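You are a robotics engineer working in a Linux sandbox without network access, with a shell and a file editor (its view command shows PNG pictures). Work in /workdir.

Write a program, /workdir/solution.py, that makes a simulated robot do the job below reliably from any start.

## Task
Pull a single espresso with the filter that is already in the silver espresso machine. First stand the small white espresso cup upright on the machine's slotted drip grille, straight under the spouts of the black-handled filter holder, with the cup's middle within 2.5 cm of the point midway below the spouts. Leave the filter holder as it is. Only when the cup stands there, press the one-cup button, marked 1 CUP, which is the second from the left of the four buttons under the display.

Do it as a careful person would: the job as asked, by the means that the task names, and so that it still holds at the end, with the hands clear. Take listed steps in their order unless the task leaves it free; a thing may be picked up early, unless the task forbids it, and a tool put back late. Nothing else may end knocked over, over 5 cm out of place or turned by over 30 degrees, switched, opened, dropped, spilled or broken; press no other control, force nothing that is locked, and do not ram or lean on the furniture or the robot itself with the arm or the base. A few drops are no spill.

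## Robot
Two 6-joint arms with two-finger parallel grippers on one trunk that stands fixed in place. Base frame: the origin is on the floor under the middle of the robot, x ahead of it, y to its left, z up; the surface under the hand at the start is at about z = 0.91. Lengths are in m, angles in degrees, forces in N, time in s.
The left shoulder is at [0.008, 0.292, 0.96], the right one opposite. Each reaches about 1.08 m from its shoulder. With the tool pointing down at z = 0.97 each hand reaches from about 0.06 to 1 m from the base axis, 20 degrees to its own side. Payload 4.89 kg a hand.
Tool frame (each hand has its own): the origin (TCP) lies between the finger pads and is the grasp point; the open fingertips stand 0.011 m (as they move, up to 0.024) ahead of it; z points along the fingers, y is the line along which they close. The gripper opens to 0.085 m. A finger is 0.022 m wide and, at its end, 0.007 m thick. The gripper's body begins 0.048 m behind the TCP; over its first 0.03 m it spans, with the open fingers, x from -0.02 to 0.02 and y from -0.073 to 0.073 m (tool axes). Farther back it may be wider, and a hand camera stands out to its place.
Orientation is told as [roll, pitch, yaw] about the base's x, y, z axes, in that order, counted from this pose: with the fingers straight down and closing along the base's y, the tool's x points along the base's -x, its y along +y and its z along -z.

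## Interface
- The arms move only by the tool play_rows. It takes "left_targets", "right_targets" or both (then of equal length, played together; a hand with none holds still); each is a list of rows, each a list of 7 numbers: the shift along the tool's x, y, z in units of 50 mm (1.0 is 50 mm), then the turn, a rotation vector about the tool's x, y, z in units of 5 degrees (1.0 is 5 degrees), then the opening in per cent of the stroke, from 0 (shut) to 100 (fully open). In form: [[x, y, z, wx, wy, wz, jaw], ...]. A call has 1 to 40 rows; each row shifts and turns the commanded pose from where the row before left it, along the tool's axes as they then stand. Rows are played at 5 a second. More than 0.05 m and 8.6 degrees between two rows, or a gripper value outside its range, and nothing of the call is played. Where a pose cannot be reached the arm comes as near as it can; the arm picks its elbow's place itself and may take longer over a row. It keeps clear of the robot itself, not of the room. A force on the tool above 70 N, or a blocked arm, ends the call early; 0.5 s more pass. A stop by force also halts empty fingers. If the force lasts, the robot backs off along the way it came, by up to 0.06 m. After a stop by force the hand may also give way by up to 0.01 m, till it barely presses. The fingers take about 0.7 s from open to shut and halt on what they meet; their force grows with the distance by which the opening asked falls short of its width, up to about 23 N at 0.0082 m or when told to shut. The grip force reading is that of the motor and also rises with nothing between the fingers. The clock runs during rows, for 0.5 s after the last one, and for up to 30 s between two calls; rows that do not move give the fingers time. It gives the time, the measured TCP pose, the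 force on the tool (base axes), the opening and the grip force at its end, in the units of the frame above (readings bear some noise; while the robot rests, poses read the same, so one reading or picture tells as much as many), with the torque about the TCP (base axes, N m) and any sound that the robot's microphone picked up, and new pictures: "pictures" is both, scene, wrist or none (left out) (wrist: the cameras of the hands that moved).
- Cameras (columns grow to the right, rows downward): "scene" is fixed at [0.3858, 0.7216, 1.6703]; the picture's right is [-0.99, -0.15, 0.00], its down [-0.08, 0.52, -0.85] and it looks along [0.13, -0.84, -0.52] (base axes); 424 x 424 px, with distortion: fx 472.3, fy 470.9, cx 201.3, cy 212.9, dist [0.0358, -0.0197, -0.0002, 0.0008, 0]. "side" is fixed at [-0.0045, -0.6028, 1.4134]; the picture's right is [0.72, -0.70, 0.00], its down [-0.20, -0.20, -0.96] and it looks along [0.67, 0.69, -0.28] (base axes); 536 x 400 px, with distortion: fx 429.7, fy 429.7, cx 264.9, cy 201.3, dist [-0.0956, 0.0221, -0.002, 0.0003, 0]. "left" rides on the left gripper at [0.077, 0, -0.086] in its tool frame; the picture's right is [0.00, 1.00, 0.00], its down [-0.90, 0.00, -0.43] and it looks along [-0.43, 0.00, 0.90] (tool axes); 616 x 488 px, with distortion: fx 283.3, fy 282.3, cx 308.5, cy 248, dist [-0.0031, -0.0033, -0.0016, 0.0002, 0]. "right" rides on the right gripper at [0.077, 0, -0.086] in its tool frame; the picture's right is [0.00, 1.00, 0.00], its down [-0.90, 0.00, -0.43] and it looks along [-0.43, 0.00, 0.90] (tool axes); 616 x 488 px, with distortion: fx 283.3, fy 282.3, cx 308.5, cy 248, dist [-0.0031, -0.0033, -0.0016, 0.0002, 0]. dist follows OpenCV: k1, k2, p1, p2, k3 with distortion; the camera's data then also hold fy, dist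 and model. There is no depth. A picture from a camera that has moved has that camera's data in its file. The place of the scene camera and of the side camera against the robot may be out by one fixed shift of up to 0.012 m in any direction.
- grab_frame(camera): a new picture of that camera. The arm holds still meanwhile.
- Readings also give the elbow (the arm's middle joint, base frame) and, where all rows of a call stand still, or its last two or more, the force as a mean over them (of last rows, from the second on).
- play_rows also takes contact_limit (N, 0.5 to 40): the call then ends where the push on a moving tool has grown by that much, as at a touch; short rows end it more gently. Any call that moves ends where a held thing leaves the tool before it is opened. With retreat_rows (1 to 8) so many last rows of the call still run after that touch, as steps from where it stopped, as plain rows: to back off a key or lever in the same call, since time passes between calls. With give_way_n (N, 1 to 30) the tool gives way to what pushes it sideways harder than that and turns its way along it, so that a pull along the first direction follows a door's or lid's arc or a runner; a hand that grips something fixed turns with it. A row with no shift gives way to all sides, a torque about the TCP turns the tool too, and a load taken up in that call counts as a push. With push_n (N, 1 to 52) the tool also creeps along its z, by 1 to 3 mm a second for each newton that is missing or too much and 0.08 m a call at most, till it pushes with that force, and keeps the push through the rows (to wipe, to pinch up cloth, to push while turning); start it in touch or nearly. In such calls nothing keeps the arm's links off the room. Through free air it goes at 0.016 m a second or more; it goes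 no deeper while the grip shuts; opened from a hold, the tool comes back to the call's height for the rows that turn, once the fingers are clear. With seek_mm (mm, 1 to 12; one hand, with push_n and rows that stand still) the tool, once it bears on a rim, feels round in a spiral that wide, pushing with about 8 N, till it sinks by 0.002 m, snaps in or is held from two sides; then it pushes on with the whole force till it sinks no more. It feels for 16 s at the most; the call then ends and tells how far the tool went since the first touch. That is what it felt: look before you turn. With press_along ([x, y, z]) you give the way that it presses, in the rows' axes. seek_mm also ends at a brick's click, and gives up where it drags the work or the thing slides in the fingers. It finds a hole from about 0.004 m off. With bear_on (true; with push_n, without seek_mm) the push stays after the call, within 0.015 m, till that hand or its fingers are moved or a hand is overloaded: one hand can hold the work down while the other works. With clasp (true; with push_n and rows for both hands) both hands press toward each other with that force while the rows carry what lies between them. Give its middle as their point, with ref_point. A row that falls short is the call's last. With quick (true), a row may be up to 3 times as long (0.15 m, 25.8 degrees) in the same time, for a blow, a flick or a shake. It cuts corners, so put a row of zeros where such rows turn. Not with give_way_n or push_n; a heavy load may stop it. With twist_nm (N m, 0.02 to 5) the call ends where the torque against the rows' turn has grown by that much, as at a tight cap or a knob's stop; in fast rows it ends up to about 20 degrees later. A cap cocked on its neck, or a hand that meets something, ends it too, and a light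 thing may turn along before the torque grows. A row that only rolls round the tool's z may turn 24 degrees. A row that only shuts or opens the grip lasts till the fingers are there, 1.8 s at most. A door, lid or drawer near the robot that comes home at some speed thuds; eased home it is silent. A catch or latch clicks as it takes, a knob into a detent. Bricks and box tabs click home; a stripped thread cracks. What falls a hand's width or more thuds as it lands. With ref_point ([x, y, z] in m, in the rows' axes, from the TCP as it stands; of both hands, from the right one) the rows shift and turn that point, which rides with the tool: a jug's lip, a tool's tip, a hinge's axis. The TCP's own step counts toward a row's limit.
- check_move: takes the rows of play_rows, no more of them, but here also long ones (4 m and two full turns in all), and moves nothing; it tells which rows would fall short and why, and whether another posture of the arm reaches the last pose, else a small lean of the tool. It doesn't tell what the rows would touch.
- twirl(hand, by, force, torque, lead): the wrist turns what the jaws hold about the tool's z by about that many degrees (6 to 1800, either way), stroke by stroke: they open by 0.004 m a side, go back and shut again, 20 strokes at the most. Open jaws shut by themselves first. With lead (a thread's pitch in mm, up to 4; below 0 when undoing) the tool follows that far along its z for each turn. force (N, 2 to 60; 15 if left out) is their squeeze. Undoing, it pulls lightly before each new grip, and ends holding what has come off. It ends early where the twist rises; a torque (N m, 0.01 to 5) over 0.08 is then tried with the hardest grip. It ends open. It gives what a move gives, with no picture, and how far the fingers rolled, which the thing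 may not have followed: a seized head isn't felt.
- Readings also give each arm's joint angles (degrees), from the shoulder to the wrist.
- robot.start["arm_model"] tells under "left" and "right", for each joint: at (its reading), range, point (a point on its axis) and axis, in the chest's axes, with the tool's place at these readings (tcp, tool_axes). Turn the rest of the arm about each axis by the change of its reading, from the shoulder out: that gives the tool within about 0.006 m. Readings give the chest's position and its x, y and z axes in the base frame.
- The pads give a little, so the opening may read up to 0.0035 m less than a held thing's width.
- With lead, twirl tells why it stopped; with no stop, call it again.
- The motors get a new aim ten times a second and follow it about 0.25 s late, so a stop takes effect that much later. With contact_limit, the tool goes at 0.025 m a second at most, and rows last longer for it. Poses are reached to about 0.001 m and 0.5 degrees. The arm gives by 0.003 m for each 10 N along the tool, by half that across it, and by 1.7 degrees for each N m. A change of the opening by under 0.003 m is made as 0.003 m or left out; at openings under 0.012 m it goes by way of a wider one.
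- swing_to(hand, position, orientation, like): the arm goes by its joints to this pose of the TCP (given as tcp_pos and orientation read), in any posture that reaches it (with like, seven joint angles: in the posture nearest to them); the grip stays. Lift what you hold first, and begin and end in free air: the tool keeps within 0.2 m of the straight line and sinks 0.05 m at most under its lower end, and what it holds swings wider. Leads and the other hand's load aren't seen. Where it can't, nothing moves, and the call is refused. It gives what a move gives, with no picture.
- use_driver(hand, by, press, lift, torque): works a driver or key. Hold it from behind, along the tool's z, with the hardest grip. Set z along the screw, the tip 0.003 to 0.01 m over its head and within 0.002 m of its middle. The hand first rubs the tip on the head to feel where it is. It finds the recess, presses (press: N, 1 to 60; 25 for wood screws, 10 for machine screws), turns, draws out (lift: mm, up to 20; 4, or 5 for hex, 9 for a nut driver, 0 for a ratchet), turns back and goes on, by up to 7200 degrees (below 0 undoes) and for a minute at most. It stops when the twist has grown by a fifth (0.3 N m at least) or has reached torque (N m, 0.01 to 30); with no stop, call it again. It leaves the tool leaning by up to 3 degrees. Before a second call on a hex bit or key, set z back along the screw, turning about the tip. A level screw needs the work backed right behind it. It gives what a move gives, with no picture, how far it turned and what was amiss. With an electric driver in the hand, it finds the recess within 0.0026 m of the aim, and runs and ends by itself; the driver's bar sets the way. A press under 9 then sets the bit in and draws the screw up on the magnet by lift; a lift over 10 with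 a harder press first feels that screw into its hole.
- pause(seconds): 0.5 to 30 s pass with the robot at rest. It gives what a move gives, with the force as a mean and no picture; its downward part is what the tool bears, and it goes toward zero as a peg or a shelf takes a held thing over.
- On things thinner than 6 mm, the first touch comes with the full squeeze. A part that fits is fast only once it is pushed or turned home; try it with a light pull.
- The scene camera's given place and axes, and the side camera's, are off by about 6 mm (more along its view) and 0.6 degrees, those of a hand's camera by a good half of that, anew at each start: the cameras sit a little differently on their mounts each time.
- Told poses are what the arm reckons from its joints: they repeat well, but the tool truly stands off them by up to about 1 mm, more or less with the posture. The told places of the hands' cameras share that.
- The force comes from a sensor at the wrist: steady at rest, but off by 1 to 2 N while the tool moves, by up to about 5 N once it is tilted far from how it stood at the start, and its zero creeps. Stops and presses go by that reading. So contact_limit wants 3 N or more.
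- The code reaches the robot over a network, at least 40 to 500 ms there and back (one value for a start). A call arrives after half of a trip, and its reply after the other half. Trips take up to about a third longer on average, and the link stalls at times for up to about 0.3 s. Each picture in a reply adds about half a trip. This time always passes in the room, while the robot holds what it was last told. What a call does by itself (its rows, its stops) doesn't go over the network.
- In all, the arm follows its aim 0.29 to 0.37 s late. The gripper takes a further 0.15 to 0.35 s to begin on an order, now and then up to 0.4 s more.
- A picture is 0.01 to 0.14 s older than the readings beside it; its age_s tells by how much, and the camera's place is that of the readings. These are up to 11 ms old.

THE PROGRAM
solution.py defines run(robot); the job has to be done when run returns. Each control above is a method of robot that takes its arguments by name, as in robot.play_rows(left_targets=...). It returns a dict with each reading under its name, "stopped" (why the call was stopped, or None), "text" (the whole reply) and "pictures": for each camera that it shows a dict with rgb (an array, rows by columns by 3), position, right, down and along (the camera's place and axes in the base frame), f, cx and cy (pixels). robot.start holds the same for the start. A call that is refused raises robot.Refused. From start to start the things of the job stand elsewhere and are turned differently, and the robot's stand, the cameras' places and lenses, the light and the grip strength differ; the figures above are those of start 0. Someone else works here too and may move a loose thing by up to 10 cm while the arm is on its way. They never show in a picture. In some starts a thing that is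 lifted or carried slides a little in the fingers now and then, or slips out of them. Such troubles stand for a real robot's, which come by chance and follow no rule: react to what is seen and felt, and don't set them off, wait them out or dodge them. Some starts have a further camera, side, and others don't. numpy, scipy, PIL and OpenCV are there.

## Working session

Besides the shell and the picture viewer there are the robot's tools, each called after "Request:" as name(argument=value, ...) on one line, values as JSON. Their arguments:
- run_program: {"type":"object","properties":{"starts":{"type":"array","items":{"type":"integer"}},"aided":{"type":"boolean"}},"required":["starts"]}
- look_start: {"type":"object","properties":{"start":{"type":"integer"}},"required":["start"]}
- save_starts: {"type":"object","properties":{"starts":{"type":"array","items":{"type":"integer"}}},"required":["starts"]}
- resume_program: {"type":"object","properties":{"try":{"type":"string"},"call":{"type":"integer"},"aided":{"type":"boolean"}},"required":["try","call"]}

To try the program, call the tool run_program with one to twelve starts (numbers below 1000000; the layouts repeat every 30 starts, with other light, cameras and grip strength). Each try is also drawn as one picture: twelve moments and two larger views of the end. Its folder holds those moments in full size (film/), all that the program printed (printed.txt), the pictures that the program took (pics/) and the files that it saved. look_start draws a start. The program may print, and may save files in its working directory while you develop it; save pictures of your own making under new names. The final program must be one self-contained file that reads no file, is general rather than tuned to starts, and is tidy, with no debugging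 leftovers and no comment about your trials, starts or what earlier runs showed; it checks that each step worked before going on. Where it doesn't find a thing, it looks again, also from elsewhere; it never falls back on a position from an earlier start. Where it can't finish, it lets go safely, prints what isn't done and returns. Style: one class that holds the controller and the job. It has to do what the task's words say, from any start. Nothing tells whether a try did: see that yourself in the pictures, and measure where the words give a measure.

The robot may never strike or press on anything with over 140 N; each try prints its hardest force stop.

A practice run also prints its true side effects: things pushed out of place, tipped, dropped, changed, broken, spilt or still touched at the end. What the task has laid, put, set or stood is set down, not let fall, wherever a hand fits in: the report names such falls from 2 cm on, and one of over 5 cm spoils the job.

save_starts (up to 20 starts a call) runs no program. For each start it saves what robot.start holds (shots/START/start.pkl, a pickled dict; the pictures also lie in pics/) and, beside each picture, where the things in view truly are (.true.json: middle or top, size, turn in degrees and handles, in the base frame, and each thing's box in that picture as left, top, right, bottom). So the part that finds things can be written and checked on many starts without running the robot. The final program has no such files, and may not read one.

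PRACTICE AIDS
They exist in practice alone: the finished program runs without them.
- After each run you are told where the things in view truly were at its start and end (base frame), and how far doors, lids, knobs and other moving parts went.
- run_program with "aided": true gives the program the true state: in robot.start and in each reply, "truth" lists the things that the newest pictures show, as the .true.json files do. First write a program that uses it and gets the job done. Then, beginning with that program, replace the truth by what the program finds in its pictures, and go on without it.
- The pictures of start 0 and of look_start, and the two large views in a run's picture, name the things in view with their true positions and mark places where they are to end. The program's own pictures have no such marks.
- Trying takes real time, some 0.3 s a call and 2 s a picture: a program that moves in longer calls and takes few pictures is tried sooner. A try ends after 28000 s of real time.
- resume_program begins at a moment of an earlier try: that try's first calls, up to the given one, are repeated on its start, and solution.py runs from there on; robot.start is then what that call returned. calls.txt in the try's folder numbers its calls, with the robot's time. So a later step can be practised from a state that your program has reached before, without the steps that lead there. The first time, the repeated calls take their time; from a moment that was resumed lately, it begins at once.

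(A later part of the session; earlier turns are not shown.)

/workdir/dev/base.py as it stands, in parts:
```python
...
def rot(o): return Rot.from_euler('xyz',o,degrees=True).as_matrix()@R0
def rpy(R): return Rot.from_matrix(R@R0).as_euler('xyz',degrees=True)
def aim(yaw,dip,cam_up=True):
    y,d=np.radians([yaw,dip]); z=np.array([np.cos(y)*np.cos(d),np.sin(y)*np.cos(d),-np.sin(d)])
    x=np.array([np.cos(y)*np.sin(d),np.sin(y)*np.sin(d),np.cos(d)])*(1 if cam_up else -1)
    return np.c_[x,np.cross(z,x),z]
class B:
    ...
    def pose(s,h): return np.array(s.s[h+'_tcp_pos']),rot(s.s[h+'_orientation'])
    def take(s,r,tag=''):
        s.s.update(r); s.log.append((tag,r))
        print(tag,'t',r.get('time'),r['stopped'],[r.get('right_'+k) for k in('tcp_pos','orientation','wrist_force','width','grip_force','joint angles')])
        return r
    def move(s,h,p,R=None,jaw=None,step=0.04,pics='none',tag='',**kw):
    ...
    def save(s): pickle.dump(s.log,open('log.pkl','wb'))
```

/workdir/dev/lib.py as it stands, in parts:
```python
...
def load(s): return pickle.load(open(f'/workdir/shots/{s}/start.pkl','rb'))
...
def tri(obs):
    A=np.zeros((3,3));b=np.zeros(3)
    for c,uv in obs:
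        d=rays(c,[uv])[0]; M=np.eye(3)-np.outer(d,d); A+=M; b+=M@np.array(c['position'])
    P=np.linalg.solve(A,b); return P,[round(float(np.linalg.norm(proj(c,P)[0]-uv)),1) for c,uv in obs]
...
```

View /workdir/runs/003_start0/film.png

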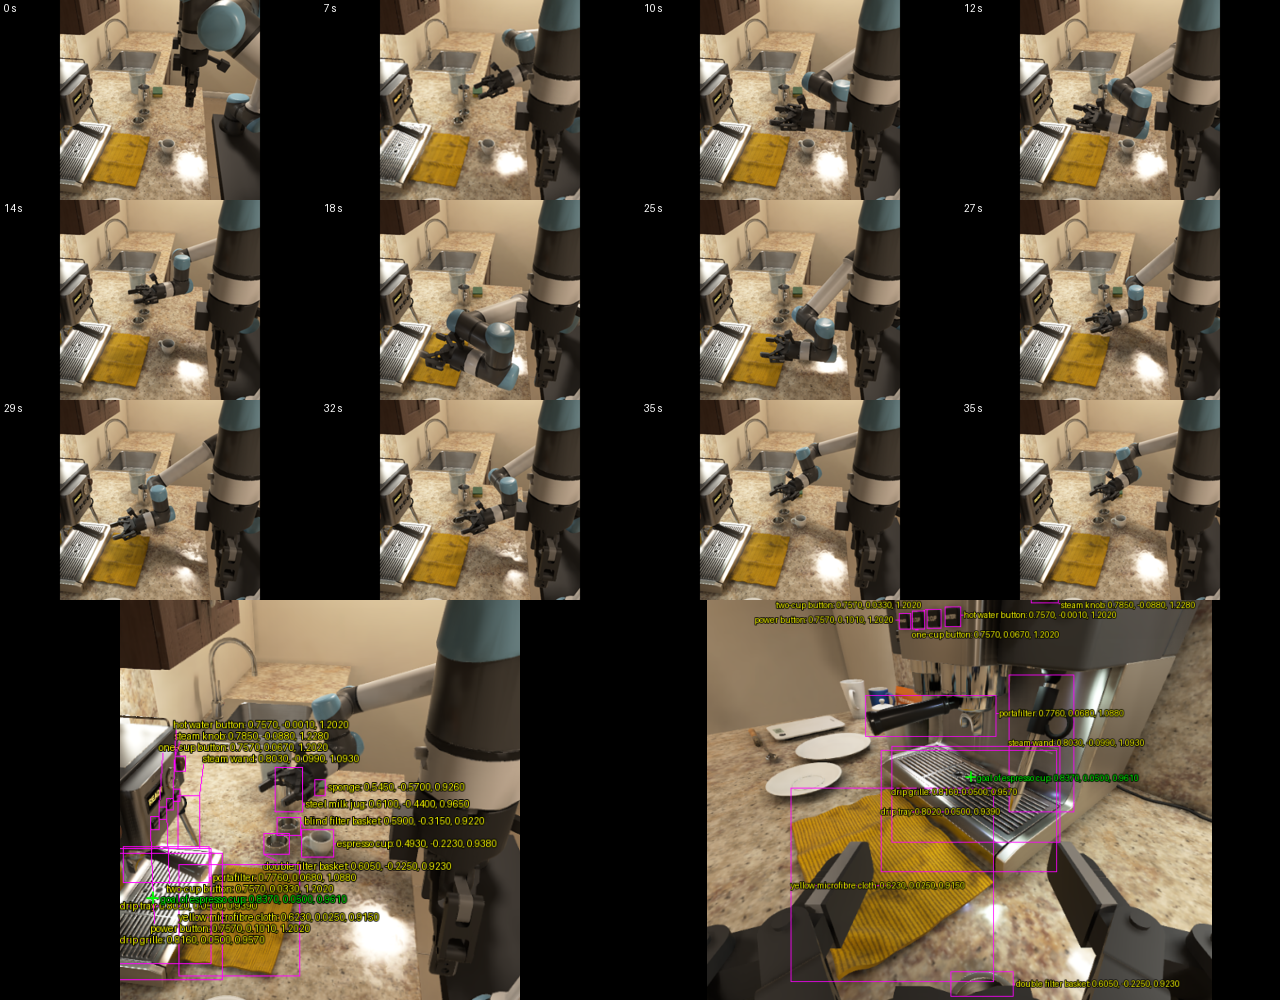

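```bash
cd /workdir; ls runs/003_start0 runs/003_start0/*/ | head -120 | tr '\n' ' '; cat runs/003_start0/calls.txt | cut -c1-200; python3 -c "
import pickle,glob
f=glob.glob('runs/003_start0/**/log.pkl',recursive=True)[0]
L=pickle.load(open(f,'rb'))
print(L[2][1].keys(), L[2][1]['text'][:500]); print(L[3][1].keys(), L[3][1]['pictures'].keys())
for t in L[-3][1]['truth']: print(t)
"
```

```text
runs/003_start0: calls.txt film film.png log.pkl pics printed.txt solution.py  runs/003_start0/film/: 00_0s.png 01_7s.png 02_10s.png 03_12s.png 04_14s.png 05_18s.png 06_25s.png 07_27s.png 08_29s.png 09_32s.png 10_35s.png 11_35s.png  runs/003_start0/pics/: 000_left.json 000_left.png 000_right.json 000_right.png 000_scene.json 000_scene.png 000_side.json 000_side.png 004_right.json 004_right.png 005_right.json 005_right.png 005_scene.json 005_scene.png 006_right.json 006_right.png 006_scene.json 006_scene.png 007_right.json 007_right.png 007_scene.json 007_scene.png 008_right.json 008_right.png 008_scene.json 008_scene.png 009_right.json 009_right.png 009_scene.json 009_scene.png 010_right.json 010_right.png 010_scene.json 010_scene.png 011_right.json 011_right.png 011_scene.json 011_scene.png 012_right.json 012_right.png 012_scene.json 012_scene.png 013_right.json 013_right.png 013_scene.json 013_scene.png 014_right.json 014_right.png 014_scene.json 014_scene.png 1 2.2 s play_rows
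2 7.0 s swing_to
3 7.5 s grab_frame
4 9.7 s play_rows
5 11.9 s play_rows
6 14.3 s play_rows
7 18.4 s play_rows
8 22.0 s play_rows
9 24.9 s play_rows
10 27.3 s play_rows
11 29.3 s play_rows
12 31.6 s play_rows
13 34.8 s play_rows
dict_keys(['stopped', 'text', 'taken', 'truth', 'pictures']) taken
dict_keys(['stopped', 'text', 'time', 'left_tcp_pos', 'left_orientation', 'left_wrist_force', 'left_ft_torque', 'left_width', 'left_grip_force', 'left_joint angles', 'left_elbow', 'right_tcp_pos', 'right_orientation', 'right_wrist_force', 'right_ft_torque', 'right_width', 'right_grip_force', 'right_joint angles', 'right_elbow', "right joints allow a turn about the tool's z of", 'chest position', 'chest axes', 'truth', 'pictures']) dict_keys(['scene', 'right'])
{'name': 'espresso cup', 'centre': [0.493, -0.223, 0.938], 'size': [0.084, 0.06, 0.056], 'yaw': 5.0, 'tilt': 0, 'foot_top_z': [0.91, 0.966], 'handles': [[0.532, -0.219, 0.947]]}
{'name': 'brewing spot', 'top': [0.837, 0.05, 0.961], 'size': [0.072, 0.08], 'yaw': -90.0}
{'name': 'one-cup button', 'centre': [0.757, 0.067, 1.202], 'handles': [[0.754, 0.067, 1.202]], 'moves': 'slides', 'axis': [1.0, 0.0, 0.0], 'now': -0.0, 'shut_open': [0.0, 0.002]}
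{'name': 'yellow microfibre cloth', 'centre': [0.623, 0.025, 0.915], 'corners': [[0.724, 0.173, 0.913], [0.532, 0.179, 0.916], [0.523, -0.114, 0.925], [0.717, -0.13, 0.914]], 'top_z': 0.925, 'own_corners': [[0.532, 0.179, 0.916], [0.523, -0.114, 0.925], [0.717, -0.13, 0.914], [0.724, 0.173, 0.913]], 'lies_open': 0.98}
{'name': 'drip tray', 'centre': [0.802, 0.05, 0.939], 'size': [0.339, 0.154, 0.044], 'yaw': -90.0, 'tilt': 0, 'foot_top_z': [0.917, 0.961], 'handles': [[0.728, 0.05, 0.937]]}
{'name': 'steam wand', 'centre': [0.803, -0.099, 1.093], 'handles': [[0.809, -0.097, 1.116]], 'moves': 'turns', 'axis': [0.0, 1.0, 0.0], 'pivot': [0.818, -0.096, 1.15], 'now': -0.0, 'shut_open': [0.0, 38.0]}
{'name': 'drip grille', 'centre': [0.816, 0.05, 0.957], 'size': [0.339, 0.127, 0.008], 'yaw': -90.0, 'tilt': 0, 'foot_top_z': [0.953, 0.961]}
{'name': 'portafilter', 'centre': [0.776, 0.068, 1.088], 'size': [0.084, 0.207, 0.078], 'yaw': -105.0, 'tilt': 0, 'foot_top_z': [1.049, 1.127], 'handles': [[0.731, 0.08, 1.089]]}
{'name': 'double filter basket', 'centre': [0.605, -0.225, 0.923], 'size': [0.069, 0.069, 0.027], 'yaw': -90.0, 'tilt': 0, 'foot_top_z': [0.91, 0.937]}
{'name': 'hot water button', 'centre': [0.757, -0.001, 1.202], 'handles': [[0.754, -0.001, 1.202]], 'moves': 'slides', 'axis': [1.0, 0.0, 0.0], 'now': -0.0, 'shut_open': [0.0, 0.002]}
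{'name': 'two-cup button', 'centre': [0.757, 0.033, 1.202], 'handles': [[0.754, 0.033, 1.202]], 'moves': 'slides', 'axis': [1.0, 0.0, 0.0], 'now': -0.0, 'shut_open': [0.0, 0.002]}
{'name': 'steam knob', 'centre': [0.785, -0.088, 1.228], 'handles': [[0.782, -0.088, 1.228]], 'moves': 'turns', 'axis': [1.0, 0.0, 0.0], 'pivot': [0.796, -0.088, 1.228], 'now': 0.0, 'shut_open': [0.0, 90.0]}
{'name': 'power button', 'centre': [0.757, 0.101, 1.202], 'handles': [[0.754, 0.101, 1.202]], 'moves': 'slides', 'axis': [1.0, 0.0, 0.0], 'now': -0.0, 'shut_open': [0.0, 0.002]}
{'name': 'blind filter basket', 'centre': [0.59, -0.315, 0.922], 'size': [0.069, 0.069, 0.023], 'yaw': -90.0, 'tilt': 0, 'foot_top_z': [0.91, 0.933]}
{'name': 'grind button', 'centre': [0.795, 0.188, 1.185], 'handles': [[0.792, 0.188, 1.185]], 'moves': 'slides', 'axis': [1.0, 0.0, 0.0], 'now': -0.0, 'shut_open': [0.0, 0.002]}
{'name': 'grind size dial', 'centre': [0.785, 0.188, 1.238], 'handles': [[0.782, 0.188, 1.238]], 'moves': 'turns', 'axis': [1.0, 0.0, 0.0], 'pivot': [0.796, 0.188, 1.238], 'now': 60.0, 'shut_open': [0.0, 120.0]}
```

```bash
cd /workdir; cat > dev/grid.py <<'E'
import sys, cv2, numpy as np
out=sys.argv[1]; n=int(sys.argv[2]); sc=float(sys.argv[3]); ims=[]
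for f in sys.argv[4:]:
    im=cv2.imread(f); im=cv2.resize(im,(int(616*sc),int(488*sc)),interpolation=cv2.INTER_AREA if sc<1 else cv2.INTER_CUBIC); cv2.putText(im,f.split('/')[-3][-9:]+' '+f.split('/')[-1][:5],(5,18),0,0.55,(0,0,255),2); ims.append(im)
while len(ims)%n: ims.append(np.zeros_like(ims[0]))
cv2.imwrite(out,np.vstack([np.hstack(ims[i:i+n]) for i in range(0,len(ims),n)]))
E
python3 dev/grid.py dev/v.png 3 1 runs/003_start0/pics/{004,005,006,007,008,009,010,011,012}_right.png
```

```text
(no output)
```

View /workdir/dev/v.png

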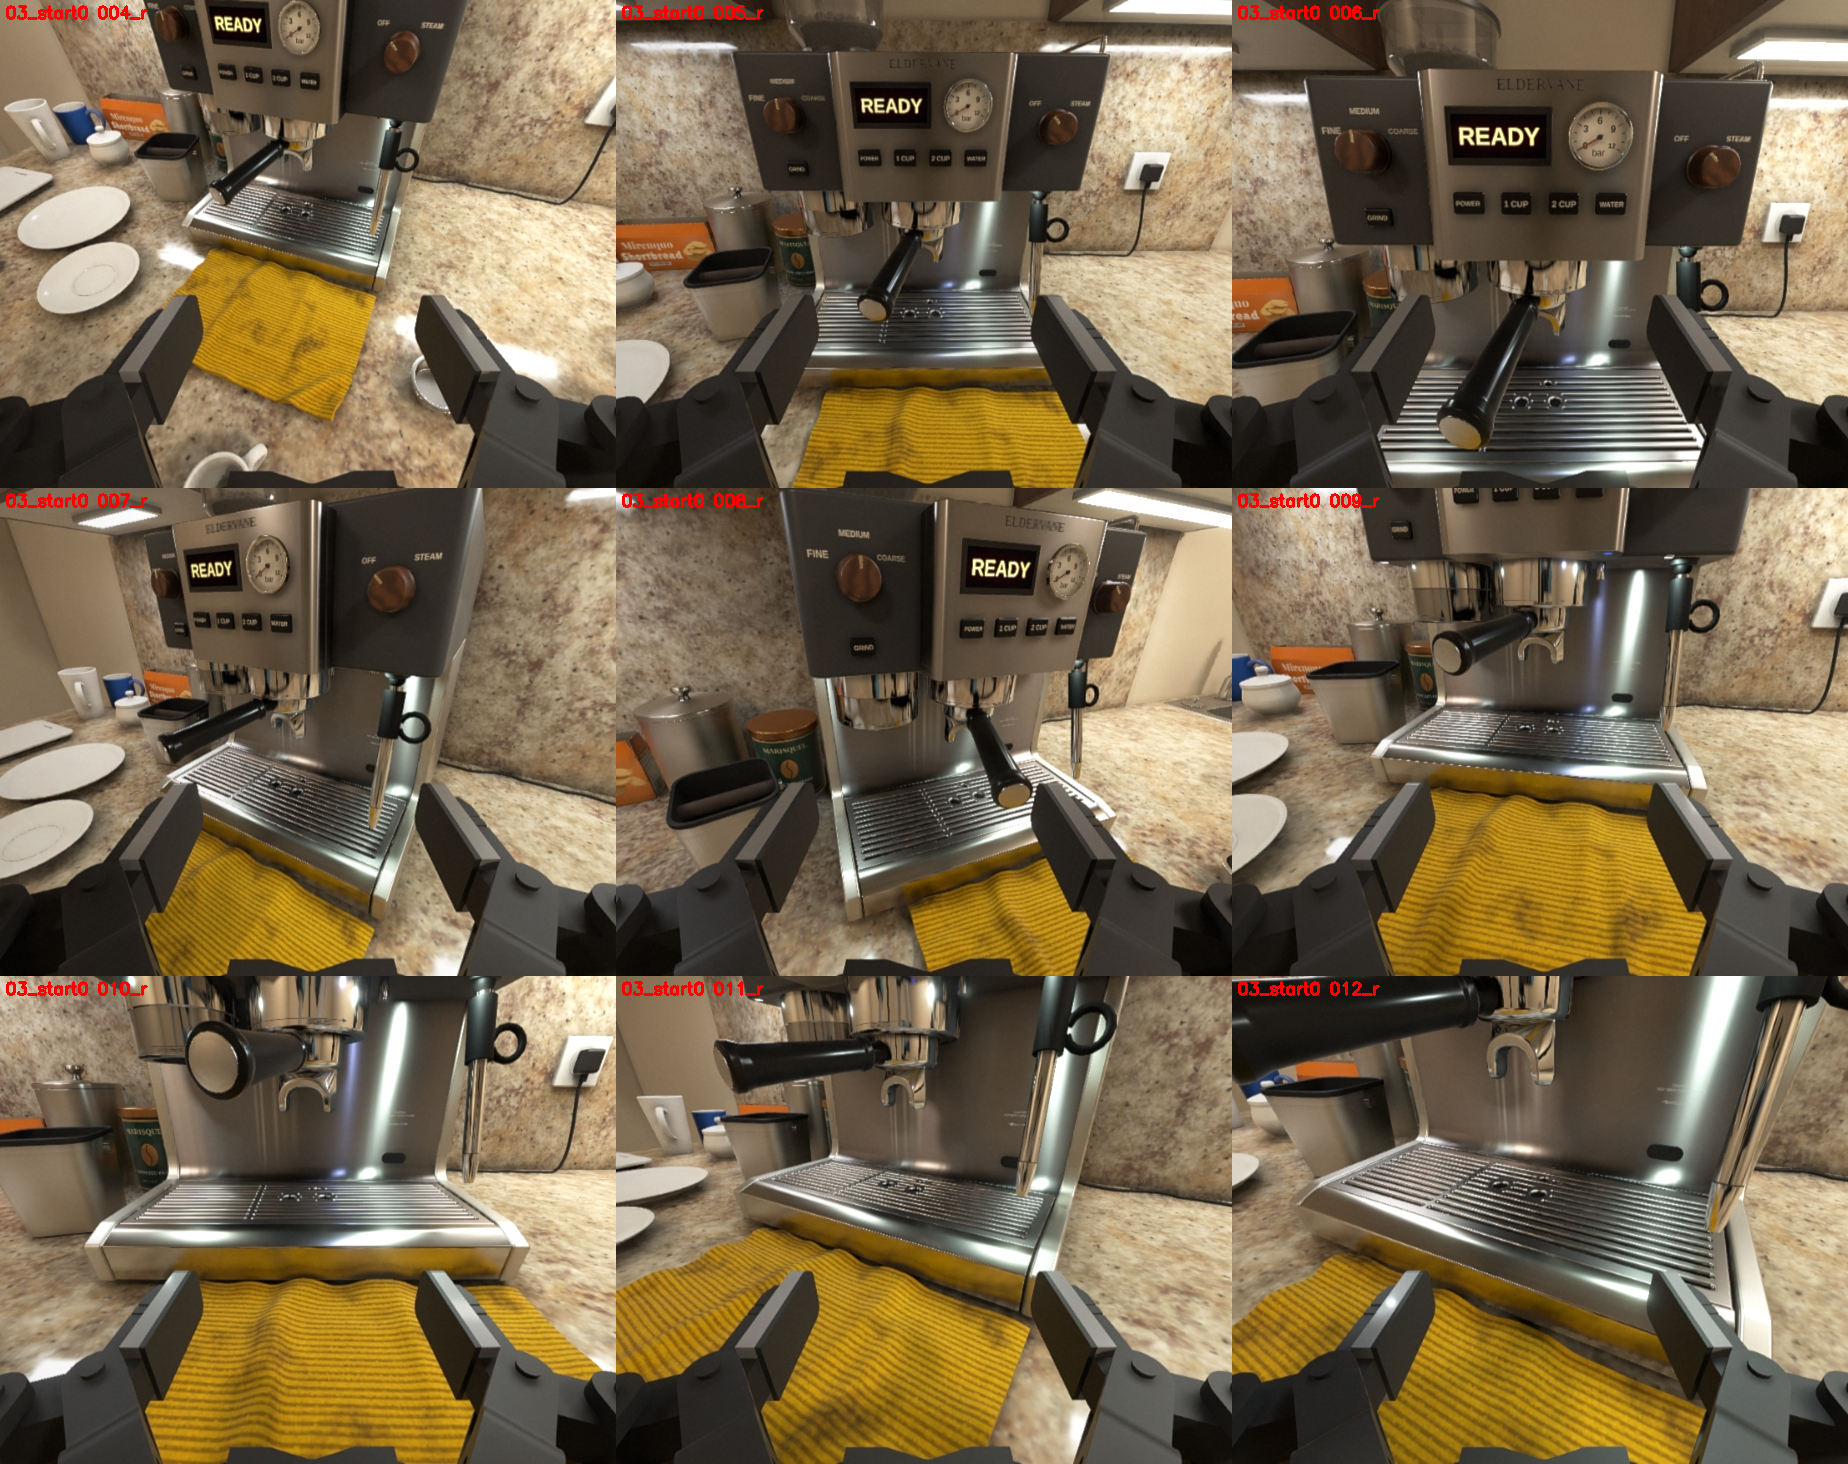

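```bash
cd /workdir/dev; cat > t2.py <<'E'
from lib import *
np.set_printoptions(precision=3,suppress=True,linewidth=200)
def cam(n): return json.load(open(f'../runs/003_start0/pics/{n:03d}_right.json'))
off={4:(0,0),5:(616,0),6:(1232,0),7:(0,488),8:(616,488),9:(1232,488),10:(0,976),11:(616,976),12:(1232,976)}
def T(nm,*o): print(nm,*tri([(cam(n),np.array([u,v])-off[n]) for n,u,v in o]))
T('1cup',(5,905,158),(6,1516,204),(7,225,621),(8,1007,628),(4,253,75))
T('power',(5,869,158),(6,1468,203),(7,201,620),(8,972,629))
T('water',(5,976,158),(6,1611,204),(7,280,623),(8,1065,626))
T('handle end',(5,872,310),(6,1460,432),(8,1013,794),(9,1446,657),(10,212,1061))
T('wand tip',(7,374,826),(8,1077,778),(10,470,1182),(11,1022,1194),(12,1714,1231))
T('spoutL',(9,1522,659),(10,283,1110),(11,887,1106),(12,1496,1078))
T('spoutR',(9,1559,661),(10,330,1110),(11,919,1107),(12,1545,1083))
T('back oval',(5,988,272),(9,1622,697),(10,393,1157),(12,1665,1152))
T('wand ring',(7,416,728),(9,1704,616),(10,507,1043),(11,1091,1029),(8,1090,695))
T('holeL',(10,290,1197),(11,886,1184),(12,1500,1185),(6,1521,401),(9,1526,728))
T('holeR',(10,325,1197),(11,914,1189),(12,1538,1194),(6,1555,401),(9,1553,729))
T('panel BL',(5,845,201),(6,1436,260),(8,944,675))
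T('panel BR',(5,997,201),(6,1640,260),(7,300,674))
T('panel TL',(5,832,53),(6,1421,70),(8,937,497))
T('gauge',(5,968,105),(6,1600,137),(7,266,565),(8,1069,573))
T('ready',(5,891,106),(6,1499,136),(7,212,570),(8,1001,569))
T('tray FR',(10,526,1247),(9,1703,770))
T('head BR',(5,1080,190),(6,1740,245),(7,447,681))
E
python3 t2.py; cd ..; python3 -c "
import cv2,numpy as np
a=cv2.imread('shots/6/pics/000_side.png')[0:200,250:450]; b=cv2.imread('shots/3/pics/000_side.png')[0:200,60:260];c=cv2.imread('runs/003_start0/film/06_25s.png');print(c.shape); c=c[150:350,130:330];d=cv2.imread('runs/003_start0/film/04_14s.png')[60:260,130:330]
cv2.imwrite('dev/v.png',cv2.resize(np.vstack([np.hstack([a,b]),np.hstack([c,d])]),None,fx=3,fy=3,interpolation=cv2.INTER_CUBIC))"
```

```text
1cup [0.752 0.068 1.207] [0.5, 2.8, 0.5, 1.4, 2.9]
power [0.752 0.104 1.207] [0.4, 1.2, 1.1, 0.7]
water [ 0.753 -0.001  1.206] [0.2, 2.1, 1.5, 0.8]
handle end [0.671 0.097 1.086] [0.6, 4.3, 2.8, 0.8, 4.8]
wand tip [ 0.773 -0.102  0.995] [0.2, 1.9, 1.0, 2.0, 2.1]
spoutL [0.84  0.077 1.056] [0.4, 0.7, 0.7, 0.6]
spoutR [0.83  0.028 1.056] [0.5, 0.5, 0.5, 0.8]
back oval [ 0.899 -0.064  0.992] [1.0, 0.3, 0.6, 2.1]
wand ring [ 0.805 -0.124  1.111] [1.1, 0.8, 2.1, 3.0, 2.1]
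holeL [0.82  0.071 0.964] [0.4, 0.2, 1.7, 2.7, 1.0]
holeR [0.821 0.031 0.964] [0.2, 0.7, 1.6, 2.7, 1.0]
panel BL [0.746 0.13  1.166] [0.9, 3.6, 3.8]
panel BR [ 0.746 -0.025  1.164] [0.4, 1.3, 0.6]
panel TL [0.765 0.132 1.296] [2.5, 1.6, 1.9]
gauge [0.751 0.01  1.252] [1.0, 1.5, 1.8, 1.4]
ready [0.754 0.079 1.253] [0.7, 0.5, 1.1, 0.8]
tray FR [ 0.721 -0.129  0.966] [11.8, 9.9]
head BR [ 0.808 -0.143  1.16 ] [1.2, 1.3, 0.3]
(400, 640, 3)
```

View /workdir/dev/v.png

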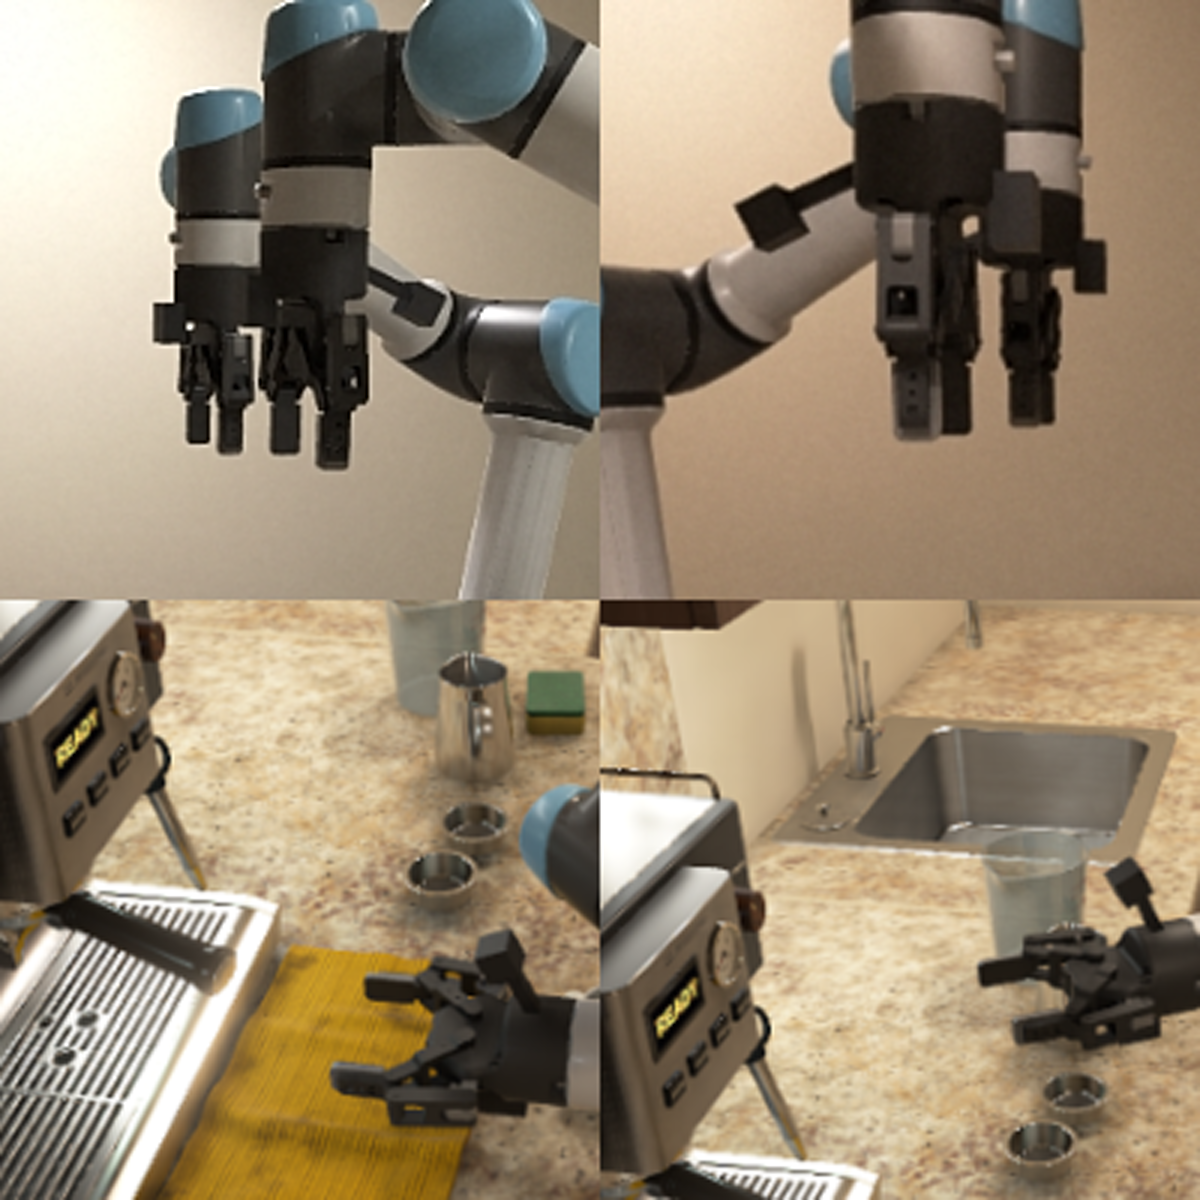

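```bash
cd /workdir; cat dev/base.py > solution.py; cat >> solution.py <<'E'
def run(robot):
    b=B(robot)
    try:
        T={t['name']:t for t in robot.start['truth']}
        cup=np.array(T['espresso cup']['centre']); spot=np.array(T['brewing spot']['top'])
        b.move('left',[.3,.42,1.35])
        r=robot.swing_to(hand='right',position=[.48,-.1,1.2],orientation=[float(a) for a in rpy(aim(20,20))],like=[35,5,0,100,10,-105,5])
        b.take(r,'swing')
        for dip in (0,8,15,22):
            b.move('right',[.48,-.2,1.0],aim(30,dip))
            b.move('right',[.48,-.2,0.915],contact_limit=4,tag=f'touch{dip}')
        b.move('right',[.48,-.2,1.1],aim(30,15))
        # side view of the right hand
        b.move('right',[.45,0.05,1.15],aim(0,0),jaw=70)
        b.move('left',[.36,.36,1.25],rot([0,0,-90]))
        b.move('left',[.36,.25,1.2],rot([0,-70,-90]),pics='both',tag='lv')
        b.move('left',[.3,.42,1.35],rot([0,0,-90]))
        b.move('left',[.3,.42,1.35],rot([0,0,0]))
        yaw=10;dip=14
        R=aim(yaw,dip); f=aim(yaw,0)[:,2]
        g=np.array([cup[0],cup[1],0.91+0.042])-0.005*f
        b.move('right',g-0.1*f+[0,0,.2],aim(yaw,45),jaw=100,pics='wrist')
        b.move('right',g-0.1*f+[0,0,.1],aim(yaw,25),jaw=100,pics='wrist')
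        b.move('right',g-0.1*f+[0,0,.01],R,pics='wrist')
        b.move('right',g-0.06*f,R,pics='wrist')
        b.move('right',g,R,pics='wrist',contact_limit=5)
        b.move('right',g,R,jaw=0,pics='both',tag='grip')
        b.take(robot.pause(seconds=1),'p')
        b.move('right',g+[0,0,.02],R,pics='both',tag='lift')
        b.take(robot.pause(seconds=1),'p')
        yaw=28;R=aim(yaw,dip); f=aim(yaw,0)[:,2]
        t=spot+[0,0,.042]-0.005*f
        b.move('right',t-0.2*f+[0,0,.012],R,pics='both',tag='pre')
        b.move('right',t-0.06*f+[0,0,.012],R,pics='both',tag='in',contact_limit=5)
        b.move('right',t+[0,0,.012],R,pics='both',tag='in',contact_limit=5)
        b.move('right',t+[0,0,-.005],R,pics='both',tag='down',contact_limit=3)
        p=b.pose('right')[0]
        b.move('right',p,R,jaw=100,pics='both',tag='open')
        b.move('right',p-0.06*f,R,pics='both',tag='out')
        b.move('right',p-0.12*f,R,pics='both',tag='out')
        b.move('right',p-0.24*f+[0,0,.02],R,pics='both',tag='out')
        bt=np.array(T['one-cup button']['handles'][0])
        b.move('right',p-0.26*f+[0,0,.2],aim(10,0),pics='both',tag='up',jaw=0)
        b.move('right',bt+[-.1,0,0],aim(0,0),pics='both',tag='pre')
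        b.move('right',bt+[-.04,0,0],aim(0,0),pics='both',tag='pre')
        b.move('right',bt+[-.015,0,0],aim(0,0),pics='both',tag='press',contact_limit=6,step=0.003)
        b.move('right',bt+[-.1,0,0],aim(0,0),pics='both',tag='back')
        b.move('right',bt+[-.18,-.08,-.06],aim(20,0),pics='both',tag='back',jaw=100)
        for i in range(6):
            b.take(robot.pause(seconds=5),'p'); b.take(robot.grab_frame(camera='right'),'g')
    finally:
        b.save()
        for tag,r in b.log:
            for l in r['text'].split('\n'):
                if not l.startswith(('left_','right_','chest','time','right joints','left joints','taken')): print(tag,'>>',l)
E
```

```text
(no output)
```

Request:
run_program(starts=[0], aided=true)

```text
start 0: the program ran to its end; ended at 144 s after 51 calls; force stops 0; side effects: something was spilt; picture: runs/004_start0/film.png
truly, at the start (base frame, m): espresso cup middle [0.434, -0.04, 0.938], turned -24.0 degrees; brewing spot top [0.837, 0.05, 0.961], turned -90.0 degrees; one-cup button middle [0.757, 0.067, 1.202], slid to -0.0 (shut 0.0, open 0.002); hot water button middle [0.757, -0.001, 1.202], slid to -0.0 (shut 0.0, open 0.002); two-cup button middle [0.757, 0.033, 1.202], slid to -0.0 (shut 0.0, open 0.002); steam knob middle [0.785, -0.088, 1.228], turned to 0.0 degrees (shut 0.0, open 90.0); power button middle [0.757, 0.101, 1.202], slid to -0.0 (shut 0.0, open 0.002); grind size dial middle [0.785, 0.188, 1.238], turned to 60.0 degrees (shut 0.0, open 120.0)
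truly, at the end (base frame, m): espresso cup middle [0.842, 0.045, 0.989], turned -9.0 degrees; brewing spot top [0.837, 0.05, 0.961], turned -90.0 degrees; one-cup button middle [0.757, 0.067, 1.202], slid to -0.0 (shut 0.0, open 0.002); hot water button middle [0.757, -0.001, 1.202], slid to -0.0 (shut 0.0, open 0.002); two-cup button middle [0.757, 0.033, 1.202], slid to -0.0 (shut 0.0, open 0.002); pressure needle middle [0.756, 0.01, 1.247], turned to 0.0 degrees (shut 0.0, open 240.0); power button middle [0.757, 0.101, 1.202], slid to -0.0 (shut 0.0, open 0.002); portafilter middle [0.776, 0.068, 1.088], turned -105.0 degrees; yellow microfibre cloth middle [0.623, 0.025, 0.915], its own corners [[0.532, 0.179, 0.916], [0.523, -0.114, 0.925], [0.717, -0.13, 0.914], [0.724, 0.173, 0.913]], 98% lying open; steam knob middle [0.785, -0.088, 1.228], turned to 0.0 degrees (shut 0.0, open 90.0); steam wand middle [0.803, -0.099, 1.093], turned to -0.0 degrees (shut 0.0, open 38.0); drip tray middle [0.802, 0.05, 0.939], turned -90.0 degrees; grind button middle [0.795, 0.188, 1.185], slid to -0.0 (shut 0.0, open 0.002); grind size dial middle [0.785, 0.188, 1.238], turned to 60.0 degrees (shut 0.0, open 120.0); double filter basket middle [0.605, -0.225, 0.923], turned -90.0 degrees; drip grille middle [0.816, 0.05, 0.957], turned -90.0 degrees
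truly, parts that move: one-cup button slides from 0 (shut) to 2 (open) mm: -0 at the start, -0 to 1.3 on the way, -0 at the end; hot water button slides from 0 (shut) to 2 (open) mm: -0 at the start, -0 to -0 on the way, -0 at the end; two-cup button slides from 0 (shut) to 2 (open) mm: -0 at the start, -0 to -0 on the way, -0 at the end; steam knob turns from 0 (shut) to 90 (open) degrees: 0 at the start, 0 to 0 on the way, 0 at the end; power button slides from 0 (shut) to 2 (open) mm: -0 at the start, -0 to -0 on the way, -0 at the end; grind size dial turns from 0 (shut) to 120 (open) degrees: 60 at the start, 60 to 60 on the way, 60 at the end; steam wand turns from 0 (shut) to 38 (open) degrees: -0 at the start, -0 to -0 on the way, -0 at the end; grind button slides from 0 (shut) to 2 (open) mm: -0 at the start, -0 to -0 on the way, -0 at the end
26.7, 0.1]]
back t 101.5 None [[0.6549, 0.0667, 1.2017], [-171.9, 89.6, 8.2], [1.1, -2.5, -0.5], 0.0, 19.0, [41.2, 27.3, 0.0, 68.2, 6.0, -131.1, -0.3]]
back t 103.7 None [[0.5735, -0.0128, 1.1417], [-51.1, 90.0, 148.7], [0.3, -1.4, 0.6], 0.0848, 0.1, [30.7, 6.2, 0.0, 104.8, 21.0, -100.9, 0.1]]
p t 110.0 None [[0.5736, -0.0128, 1.1419], [-16.1, 89.9, -176.4], [0.1, -1.7, 0.3], 0.0848, 0.1, [30.7, 6.2, 0.0, 104.7, 20.8, -101.0, 0.1]]
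g t None None [None, None, None, None, None, None]
p t 116.6 None [[0.5735, -0.0127, 1.1419], [-16.3, 89.9, -176.6], [0.3, -1.7, 0.2], 0.0848, 0.0, [30.7, 6.2, 0.0, 104.7, 20.8, -101.0, 0.1]]
g t None None [None, None, None, None, None, None]
p t 123.2 None [[0.5736, -0.0127, 1.1419], [-16.2, 89.9, -176.4], [0.5, -1.5, 0.4], 0.0848, 0.1, [30.7, 6.2, 0.0, 104.7, 20.8, -101.0, 0.1]]
g t None None [None, None, None, None, None, None]
p t 129.7 None [[0.5736, -0.0128, 1.1419], [-16.6, 89.9, -176.9], [0.6, -1.6, 0.7], 0.0848, 0.0, [30.7, 6.2, 0.0, 104.7, 20.8, -101.0, 0.1]]
g t None None [None, None, None, None, None, None]
p t 136.2 None [[0.5736, -0.0128, 1.1419], [-16.4, 89.9, -176.7], [0.3, -1.4, 0.7], 0.0848, 0.1, [30.7, 6.2, 0.0, 104.7, 20.8, -101.0, 0.1]]
g t None None [None, None, None, None, None, None]
p t 142.9 None [[0.5736, -0.0128, 1.1419], [-15.6, 89.9, -175.9], [0.3, -1.5, 0.8], 0.0848, 0.0, [30.7, 6.2, 0.0, 104.7, 20.8, -101.0, 0.1]]
g t None None [None, None, None, None, None, None]
touch0 >> stopped in row 2 (right hand): the force on the tool changed by as much as was asked; the commanded pose now lies on the row's line, as far along as the tool got
touch8 >> stopped in row 3 (right hand): the force on the tool changed by as much as was asked; the commanded pose now lies on the row's line, as far along as the tool got
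touch15 >> stopped in row 3 (right hand): the force on the tool changed by as much as was asked; the commanded pose now lies on the row's line, as far along as the tool got
touch22 >> stopped in row 3 (right hand): the force on the tool changed by as much as was asked; the commanded pose now lies on the row's line, as far along as the tool got
down >> stopped in row 1 (right hand): the force on the tool changed by as much as was asked; the commanded pose now lies on the row's line, as far along as the tool got
press >> heard: click
press >> stopped in row 9 (right hand): the force on the tool changed by as much as was asked; the commanded pose now lies on the row's line, as far along as the tool got
```

```bash
cd /workdir; head -42 runs/004_start0/printed.txt | cut -c1-230; ls runs/004_start0/pics | grep png | tr '\n' ' '
```

```text
 t 2.2 None [[0.375, -0.0991, 1.3121], [0.1, -0.1, 0.0], [0.0, 0.8, 0.4], 0.0852, 0.0, [28.2, -3.3, 0.0, 67.7, 64.5, 90.0, 28.2]]
swing t 7.0 None [[0.4804, -0.1004, 1.2002], [-0.2, 70.0, -160.0], [0.8, -0.6, 0.3], 0.0852, 0.0, [24.5, -9.4, 0.0, 99.8, -19.6, -94.1, 1.6]]
 t 9.2 None [[0.4791, -0.1996, 0.9997], [-121.2, 89.9, 88.6], [0.1, -1.8, 0.1], 0.0852, 0.0, [-9.7, -12.1, 0.0, 146.9, 44.9, -50.6, 0.2]]
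touch0 t 12.1 stopped in row 2 (right hand): the force on the tool changed by as much as was asked; the commanded pose now lies on the row's line, as far along as the tool got [[0.4802, -0.2002, 0.963], [-33.3, 89.7, 176.3], [0.3,
 t 13.5 None [[0.4793, -0.1994, 0.9998], [0.4, 82.3, -149.6], [0.5, -1.5, -0.1], 0.0852, 0.1, [-9.5, -13.4, 0.0, 141.7, 28.4, -51.0, -6.3]]
touch8 t 16.8 stopped in row 3 (right hand): the force on the tool changed by as much as was asked; the commanded pose now lies on the row's line, as far along as the tool got [[0.4806, -0.2002, 0.9513], [0.0, 82.1, -150.0], [0.5,
 t 18.2 None [[0.4794, -0.2001, 0.9998], [1.8, 75.1, -148.2], [0.2, -1.2, 0.3], 0.0852, 0.1, [-8.4, -12.9, 0.0, 136.6, 15.0, -53.1, -12.0]]
touch15 t 22.0 stopped in row 3 (right hand): the force on the tool changed by as much as was asked; the commanded pose now lies on the row's line, as far along as the tool got [[0.479, -0.1999, 0.9398], [1.7, 75.0, -148.3], [0.8,
 t 23.5 None [[0.4801, -0.2001, 1.0008], [-0.1, 68.1, -150.1], [0.9, -1.1, -0.6], 0.0852, 0.0, [-6.9, -11.3, 0.0, 131.4, 3.3, -56.1, -15.6]]
touch22 t 27.8 stopped in row 3 (right hand): the force on the tool changed by as much as was asked; the commanded pose now lies on the row's line, as far along as the tool got [[0.4798, -0.2002, 0.9276], [-0.2, 67.9, -150.2], [0.
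 t 29.9 None [[0.4797, -0.2002, 1.1005], [-0.8, 75.1, -150.6], [0.1, -1.2, 0.0], 0.0852, 0.1, [-8.8, -20.2, 0.0, 125.2, -3.9, -52.5, -11.6]]
 t 32.3 None [[0.4502, 0.0507, 1.1497], [-74.5, 89.9, 105.4], [0.8, -2.3, 0.0], 0.0592, 0.1, [56.8, 14.0, 0.0, 94.2, 18.2, -146.9, 0.1]]
 t 35.9 None [[0.4503, 0.0505, 1.15], [-158.3, 89.8, 21.8], [0.5, -1.9, -0.6], 0.0592, 0.1, [56.7, 13.8, 0.0, 94.5, 18.7, -146.6, -0.2]]
lv t 39.1 None [[0.4504, 0.0505, 1.15], [-158.0, 89.8, 22.1], [0.1, -2.6, -0.6], 0.0592, 0.1, [56.7, 13.8, 0.0, 94.5, 18.7, -146.6, -0.2]]
 t 42.8 None [[0.4503, 0.0504, 1.15], [-158.5, 89.8, 21.6], [0.0, -2.7, -0.6], 0.0592, 0.2, [56.7, 13.8, 0.0, 94.5, 18.7, -146.6, -0.2]]
 t 46.4 None [[0.4503, 0.0505, 1.15], [-158.6, 89.8, 21.5], [-0.1, -2.7, -0.3], 0.0592, 0.1, [56.7, 13.8, 0.0, 94.5, 18.7, -146.6, -0.2]]
 t 49.0 None [[0.3305, -0.0592, 1.1524], [-0.1, 45.1, -170.2], [1.1, -0.6, 0.1], 0.0852, 0.0, [50.2, 0.9, 0.0, 89.2, -52.4, -117.2, 30.9]]
 t 50.8 None [[0.3301, -0.0576, 1.052], [0.3, 64.9, -169.9], [1.1, -1.2, -0.2], 0.0852, 0.2, [56.6, -0.7, 0.0, 112.9, -12.2, -131.3, 24.2]]
 t 52.6 None [[0.3301, -0.0591, 0.9625], [-0.5, 76.0, -170.5], [0.6, -1.5, -0.4], 0.0852, 0.0, [58.5, 5.8, 0.0, 127.4, 22.5, -136.6, 15.4]]
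 t 54.4 None [[0.371, -0.0504, 0.9517], [-0.5, 75.8, -170.5], [0.5, -1.5, -0.6], 0.0852, 0.0, [53.0, 8.6, 0.0, 125.9, 25.5, -131.3, 13.0]]
 t 58.0 None [[0.4287, -0.0408, 0.9515], [1.6, 76.3, -168.5], [0.7, -0.8, -1.7], 0.0852, 0.0, [46.4, 11.7, 0.0, 122.2, 27.0, -125.3, 9.6]]
grip t 60.5 None [[0.429, -0.0409, 0.953], [-0.3, 75.9, -169.9], [-1.1, -1.0, 3.2], 0.0612, 23.2, [46.1, 11.3, 0.0, 122.1, 26.2, -124.4, 10.0]]
p t 62.8 None [[0.429, -0.0409, 0.9529], [-0.2, 76.0, -169.8], [0.6, -1.0, 2.9], 0.0612, 23.0, [46.1, 11.2, 0.0, 122.2, 26.4, -124.4, 9.9]]
lift t 64.0 None [[0.429, -0.0411, 0.9715], [-0.2, 76.0, -170.3], [0.8, -2.0, -1.5], 0.0612, 22.4, [46.3, 9.5, 0.0, 120.7, 23.0, -125.1, 10.2]]
p t 66.3 None [[0.4289, -0.0412, 0.9713], [-0.2, 76.0, -170.3], [0.8, -1.7, -1.2], 0.0612, 22.9, [46.3, 9.6, 0.0, 120.8, 23.1, -125.1, 10.2]]
pre t 68.5 None [[0.6568, -0.0463, 1.0153], [-1.0, 75.9, -152.8], [0.1, -1.0, -1.9], 0.0612, 22.3, [17.4, 18.4, 0.0, 101.0, 15.1, -79.5, -2.4]]
in t 75.4 None [[0.779, 0.0198, 1.0139], [0.8, 75.8, -151.1], [0.8, -1.5, -1.1], 0.0612, 22.7, [20.1, 36.0, 0.0, 73.8, 5.5, -82.2, -2.2]]
in t 79.3 None [[0.8329, 0.0475, 1.0152], [-0.6, 76.3, -153.0], [0.3, -1.6, -1.0], 0.0612, 22.5, [20.9, 44.6, 0.0, 59.2, 0.0, -83.4, -1.5]]
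down t 81.6 stopped in row 1 (right hand): the force on the tool changed by as much as was asked; the commanded pose now lies on the row's line, as far along as the tool got [[0.8338, 0.0477, 1.0039], [1.4, 76.3, -150.5], [0.8, -1
open t 83.8 None [[0.8327, 0.0474, 1.004], [0.7, 75.8, -151.3], [0.1, -0.9, 0.3], 0.0852, 0.0, [20.7, 45.1, 0.0, 59.7, 0.4, -82.9, -2.0]]
out t 85.7 None [[0.7808, 0.0199, 1.0044], [-1.3, 76.0, -153.2], [1.5, -1.5, 0.8], 0.0852, 0.1, [20.0, 36.7, 0.0, 74.4, 6.9, -82.0, -1.7]]
out t 87.5 None [[0.7284, -0.009, 1.0031], [-1.3, 76.0, -153.2], [1.2, -0.9, 0.4], 0.0852, 0.1, [19.0, 29.1, 0.0, 87.1, 12.0, -81.1, -1.9]]
out t 89.8 None [[0.6213, -0.0635, 1.0249], [0.4, 75.9, -152.0], [1.7, -1.8, 0.5], 0.0852, 0.0, [16.9, 12.8, 0.0, 106.8, 15.3, -79.6, -2.7]]
up t 92.2 None [[0.604, -0.0743, 1.2036], [22.0, 89.9, -148.0], [1.1, -2.0, -1.0], 0.0, 18.6, [26.7, 3.5, 0.0, 98.3, 11.6, -106.7, 0.0]]
pre t 94.3 None [[0.6533, 0.0674, 1.2023], [14.4, 89.9, -165.5], [0.3, -2.4, -1.0], 0.0, 18.0, [41.3, 27.4, 0.0, 67.7, 4.9, -131.2, 0.1]]
pre t 96.2 None [[0.7139, 0.067, 1.2024], [-178.0, 89.7, 2.1], [-0.3, -1.8, 0.0], 0.0, 18.5, [37.6, 33.0, 0.0, 59.3, 2.6, -127.6, -0.2]]
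press t 99.4 stopped in row 9 (right hand): the force on the tool changed by as much as was asked; the commanded pose now lies on the row's line, as far along as the tool got [[0.7315, 0.0672, 1.2017], [12.6, 89.7, -167.4], [-3.3,
back t 101.5 None [[0.6549, 0.0667, 1.2017], [-171.9, 89.6, 8.2], [1.1, -2.5, -0.5], 0.0, 19.0, [41.2, 27.3, 0.0, 68.2, 6.0, -131.1, -0.3]]
back t 103.7 None [[0.5735, -0.0128, 1.1417], [-51.1, 90.0, 148.7], [0.3, -1.4, 0.6], 0.0848, 0.1, [30.7, 6.2, 0.0, 104.8, 21.0, -100.9, 0.1]]
p t 110.0 None [[0.5736, -0.0128, 1.1419], [-16.1, 89.9, -176.4], [0.1, -1.7, 0.3], 0.0848, 0.1, [30.7, 6.2, 0.0, 104.7, 20.8, -101.0, 0.1]]
g t None None [None, None, None, None, None, None]
p t 116.6 None [[0.5735, -0.0127, 1.1419], [-16.3, 89.9, -176.6], [0.3, -1.7, 0.2], 0.0848, 0.0, [30.7, 6.2, 0.0, 104.7, 20.8, -101.0, 0.1]]
000_left.png 000_right.png 000_scene.png 000_side.png 020_left.png 020_scene.png 024_right.png 025_right.png 026_right.png 028_right.png 029_right.png 031_right.png 031_scene.png 033_right.png 033_scene.png 035_right.png 035_scene.png 036_right.png 036_scene.png 037_right.png 037_scene.png 038_right.png 038_scene.png 039_right.png 039_scene.png 040_right.png 040_scene.png 041_right.png 041_scene.png 042_right.png 042_scene.png 043_right.png 043_scene.png 044_right.png 044_scene.png 045_right.png 045_scene.png 046_right.png 046_scene.png 047_right.png 047_scene.png 048_right.png 048_scene.png 051_right.png 054_right.png 057_right.png 060_right.png 062_right.png 065_right.png 
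```

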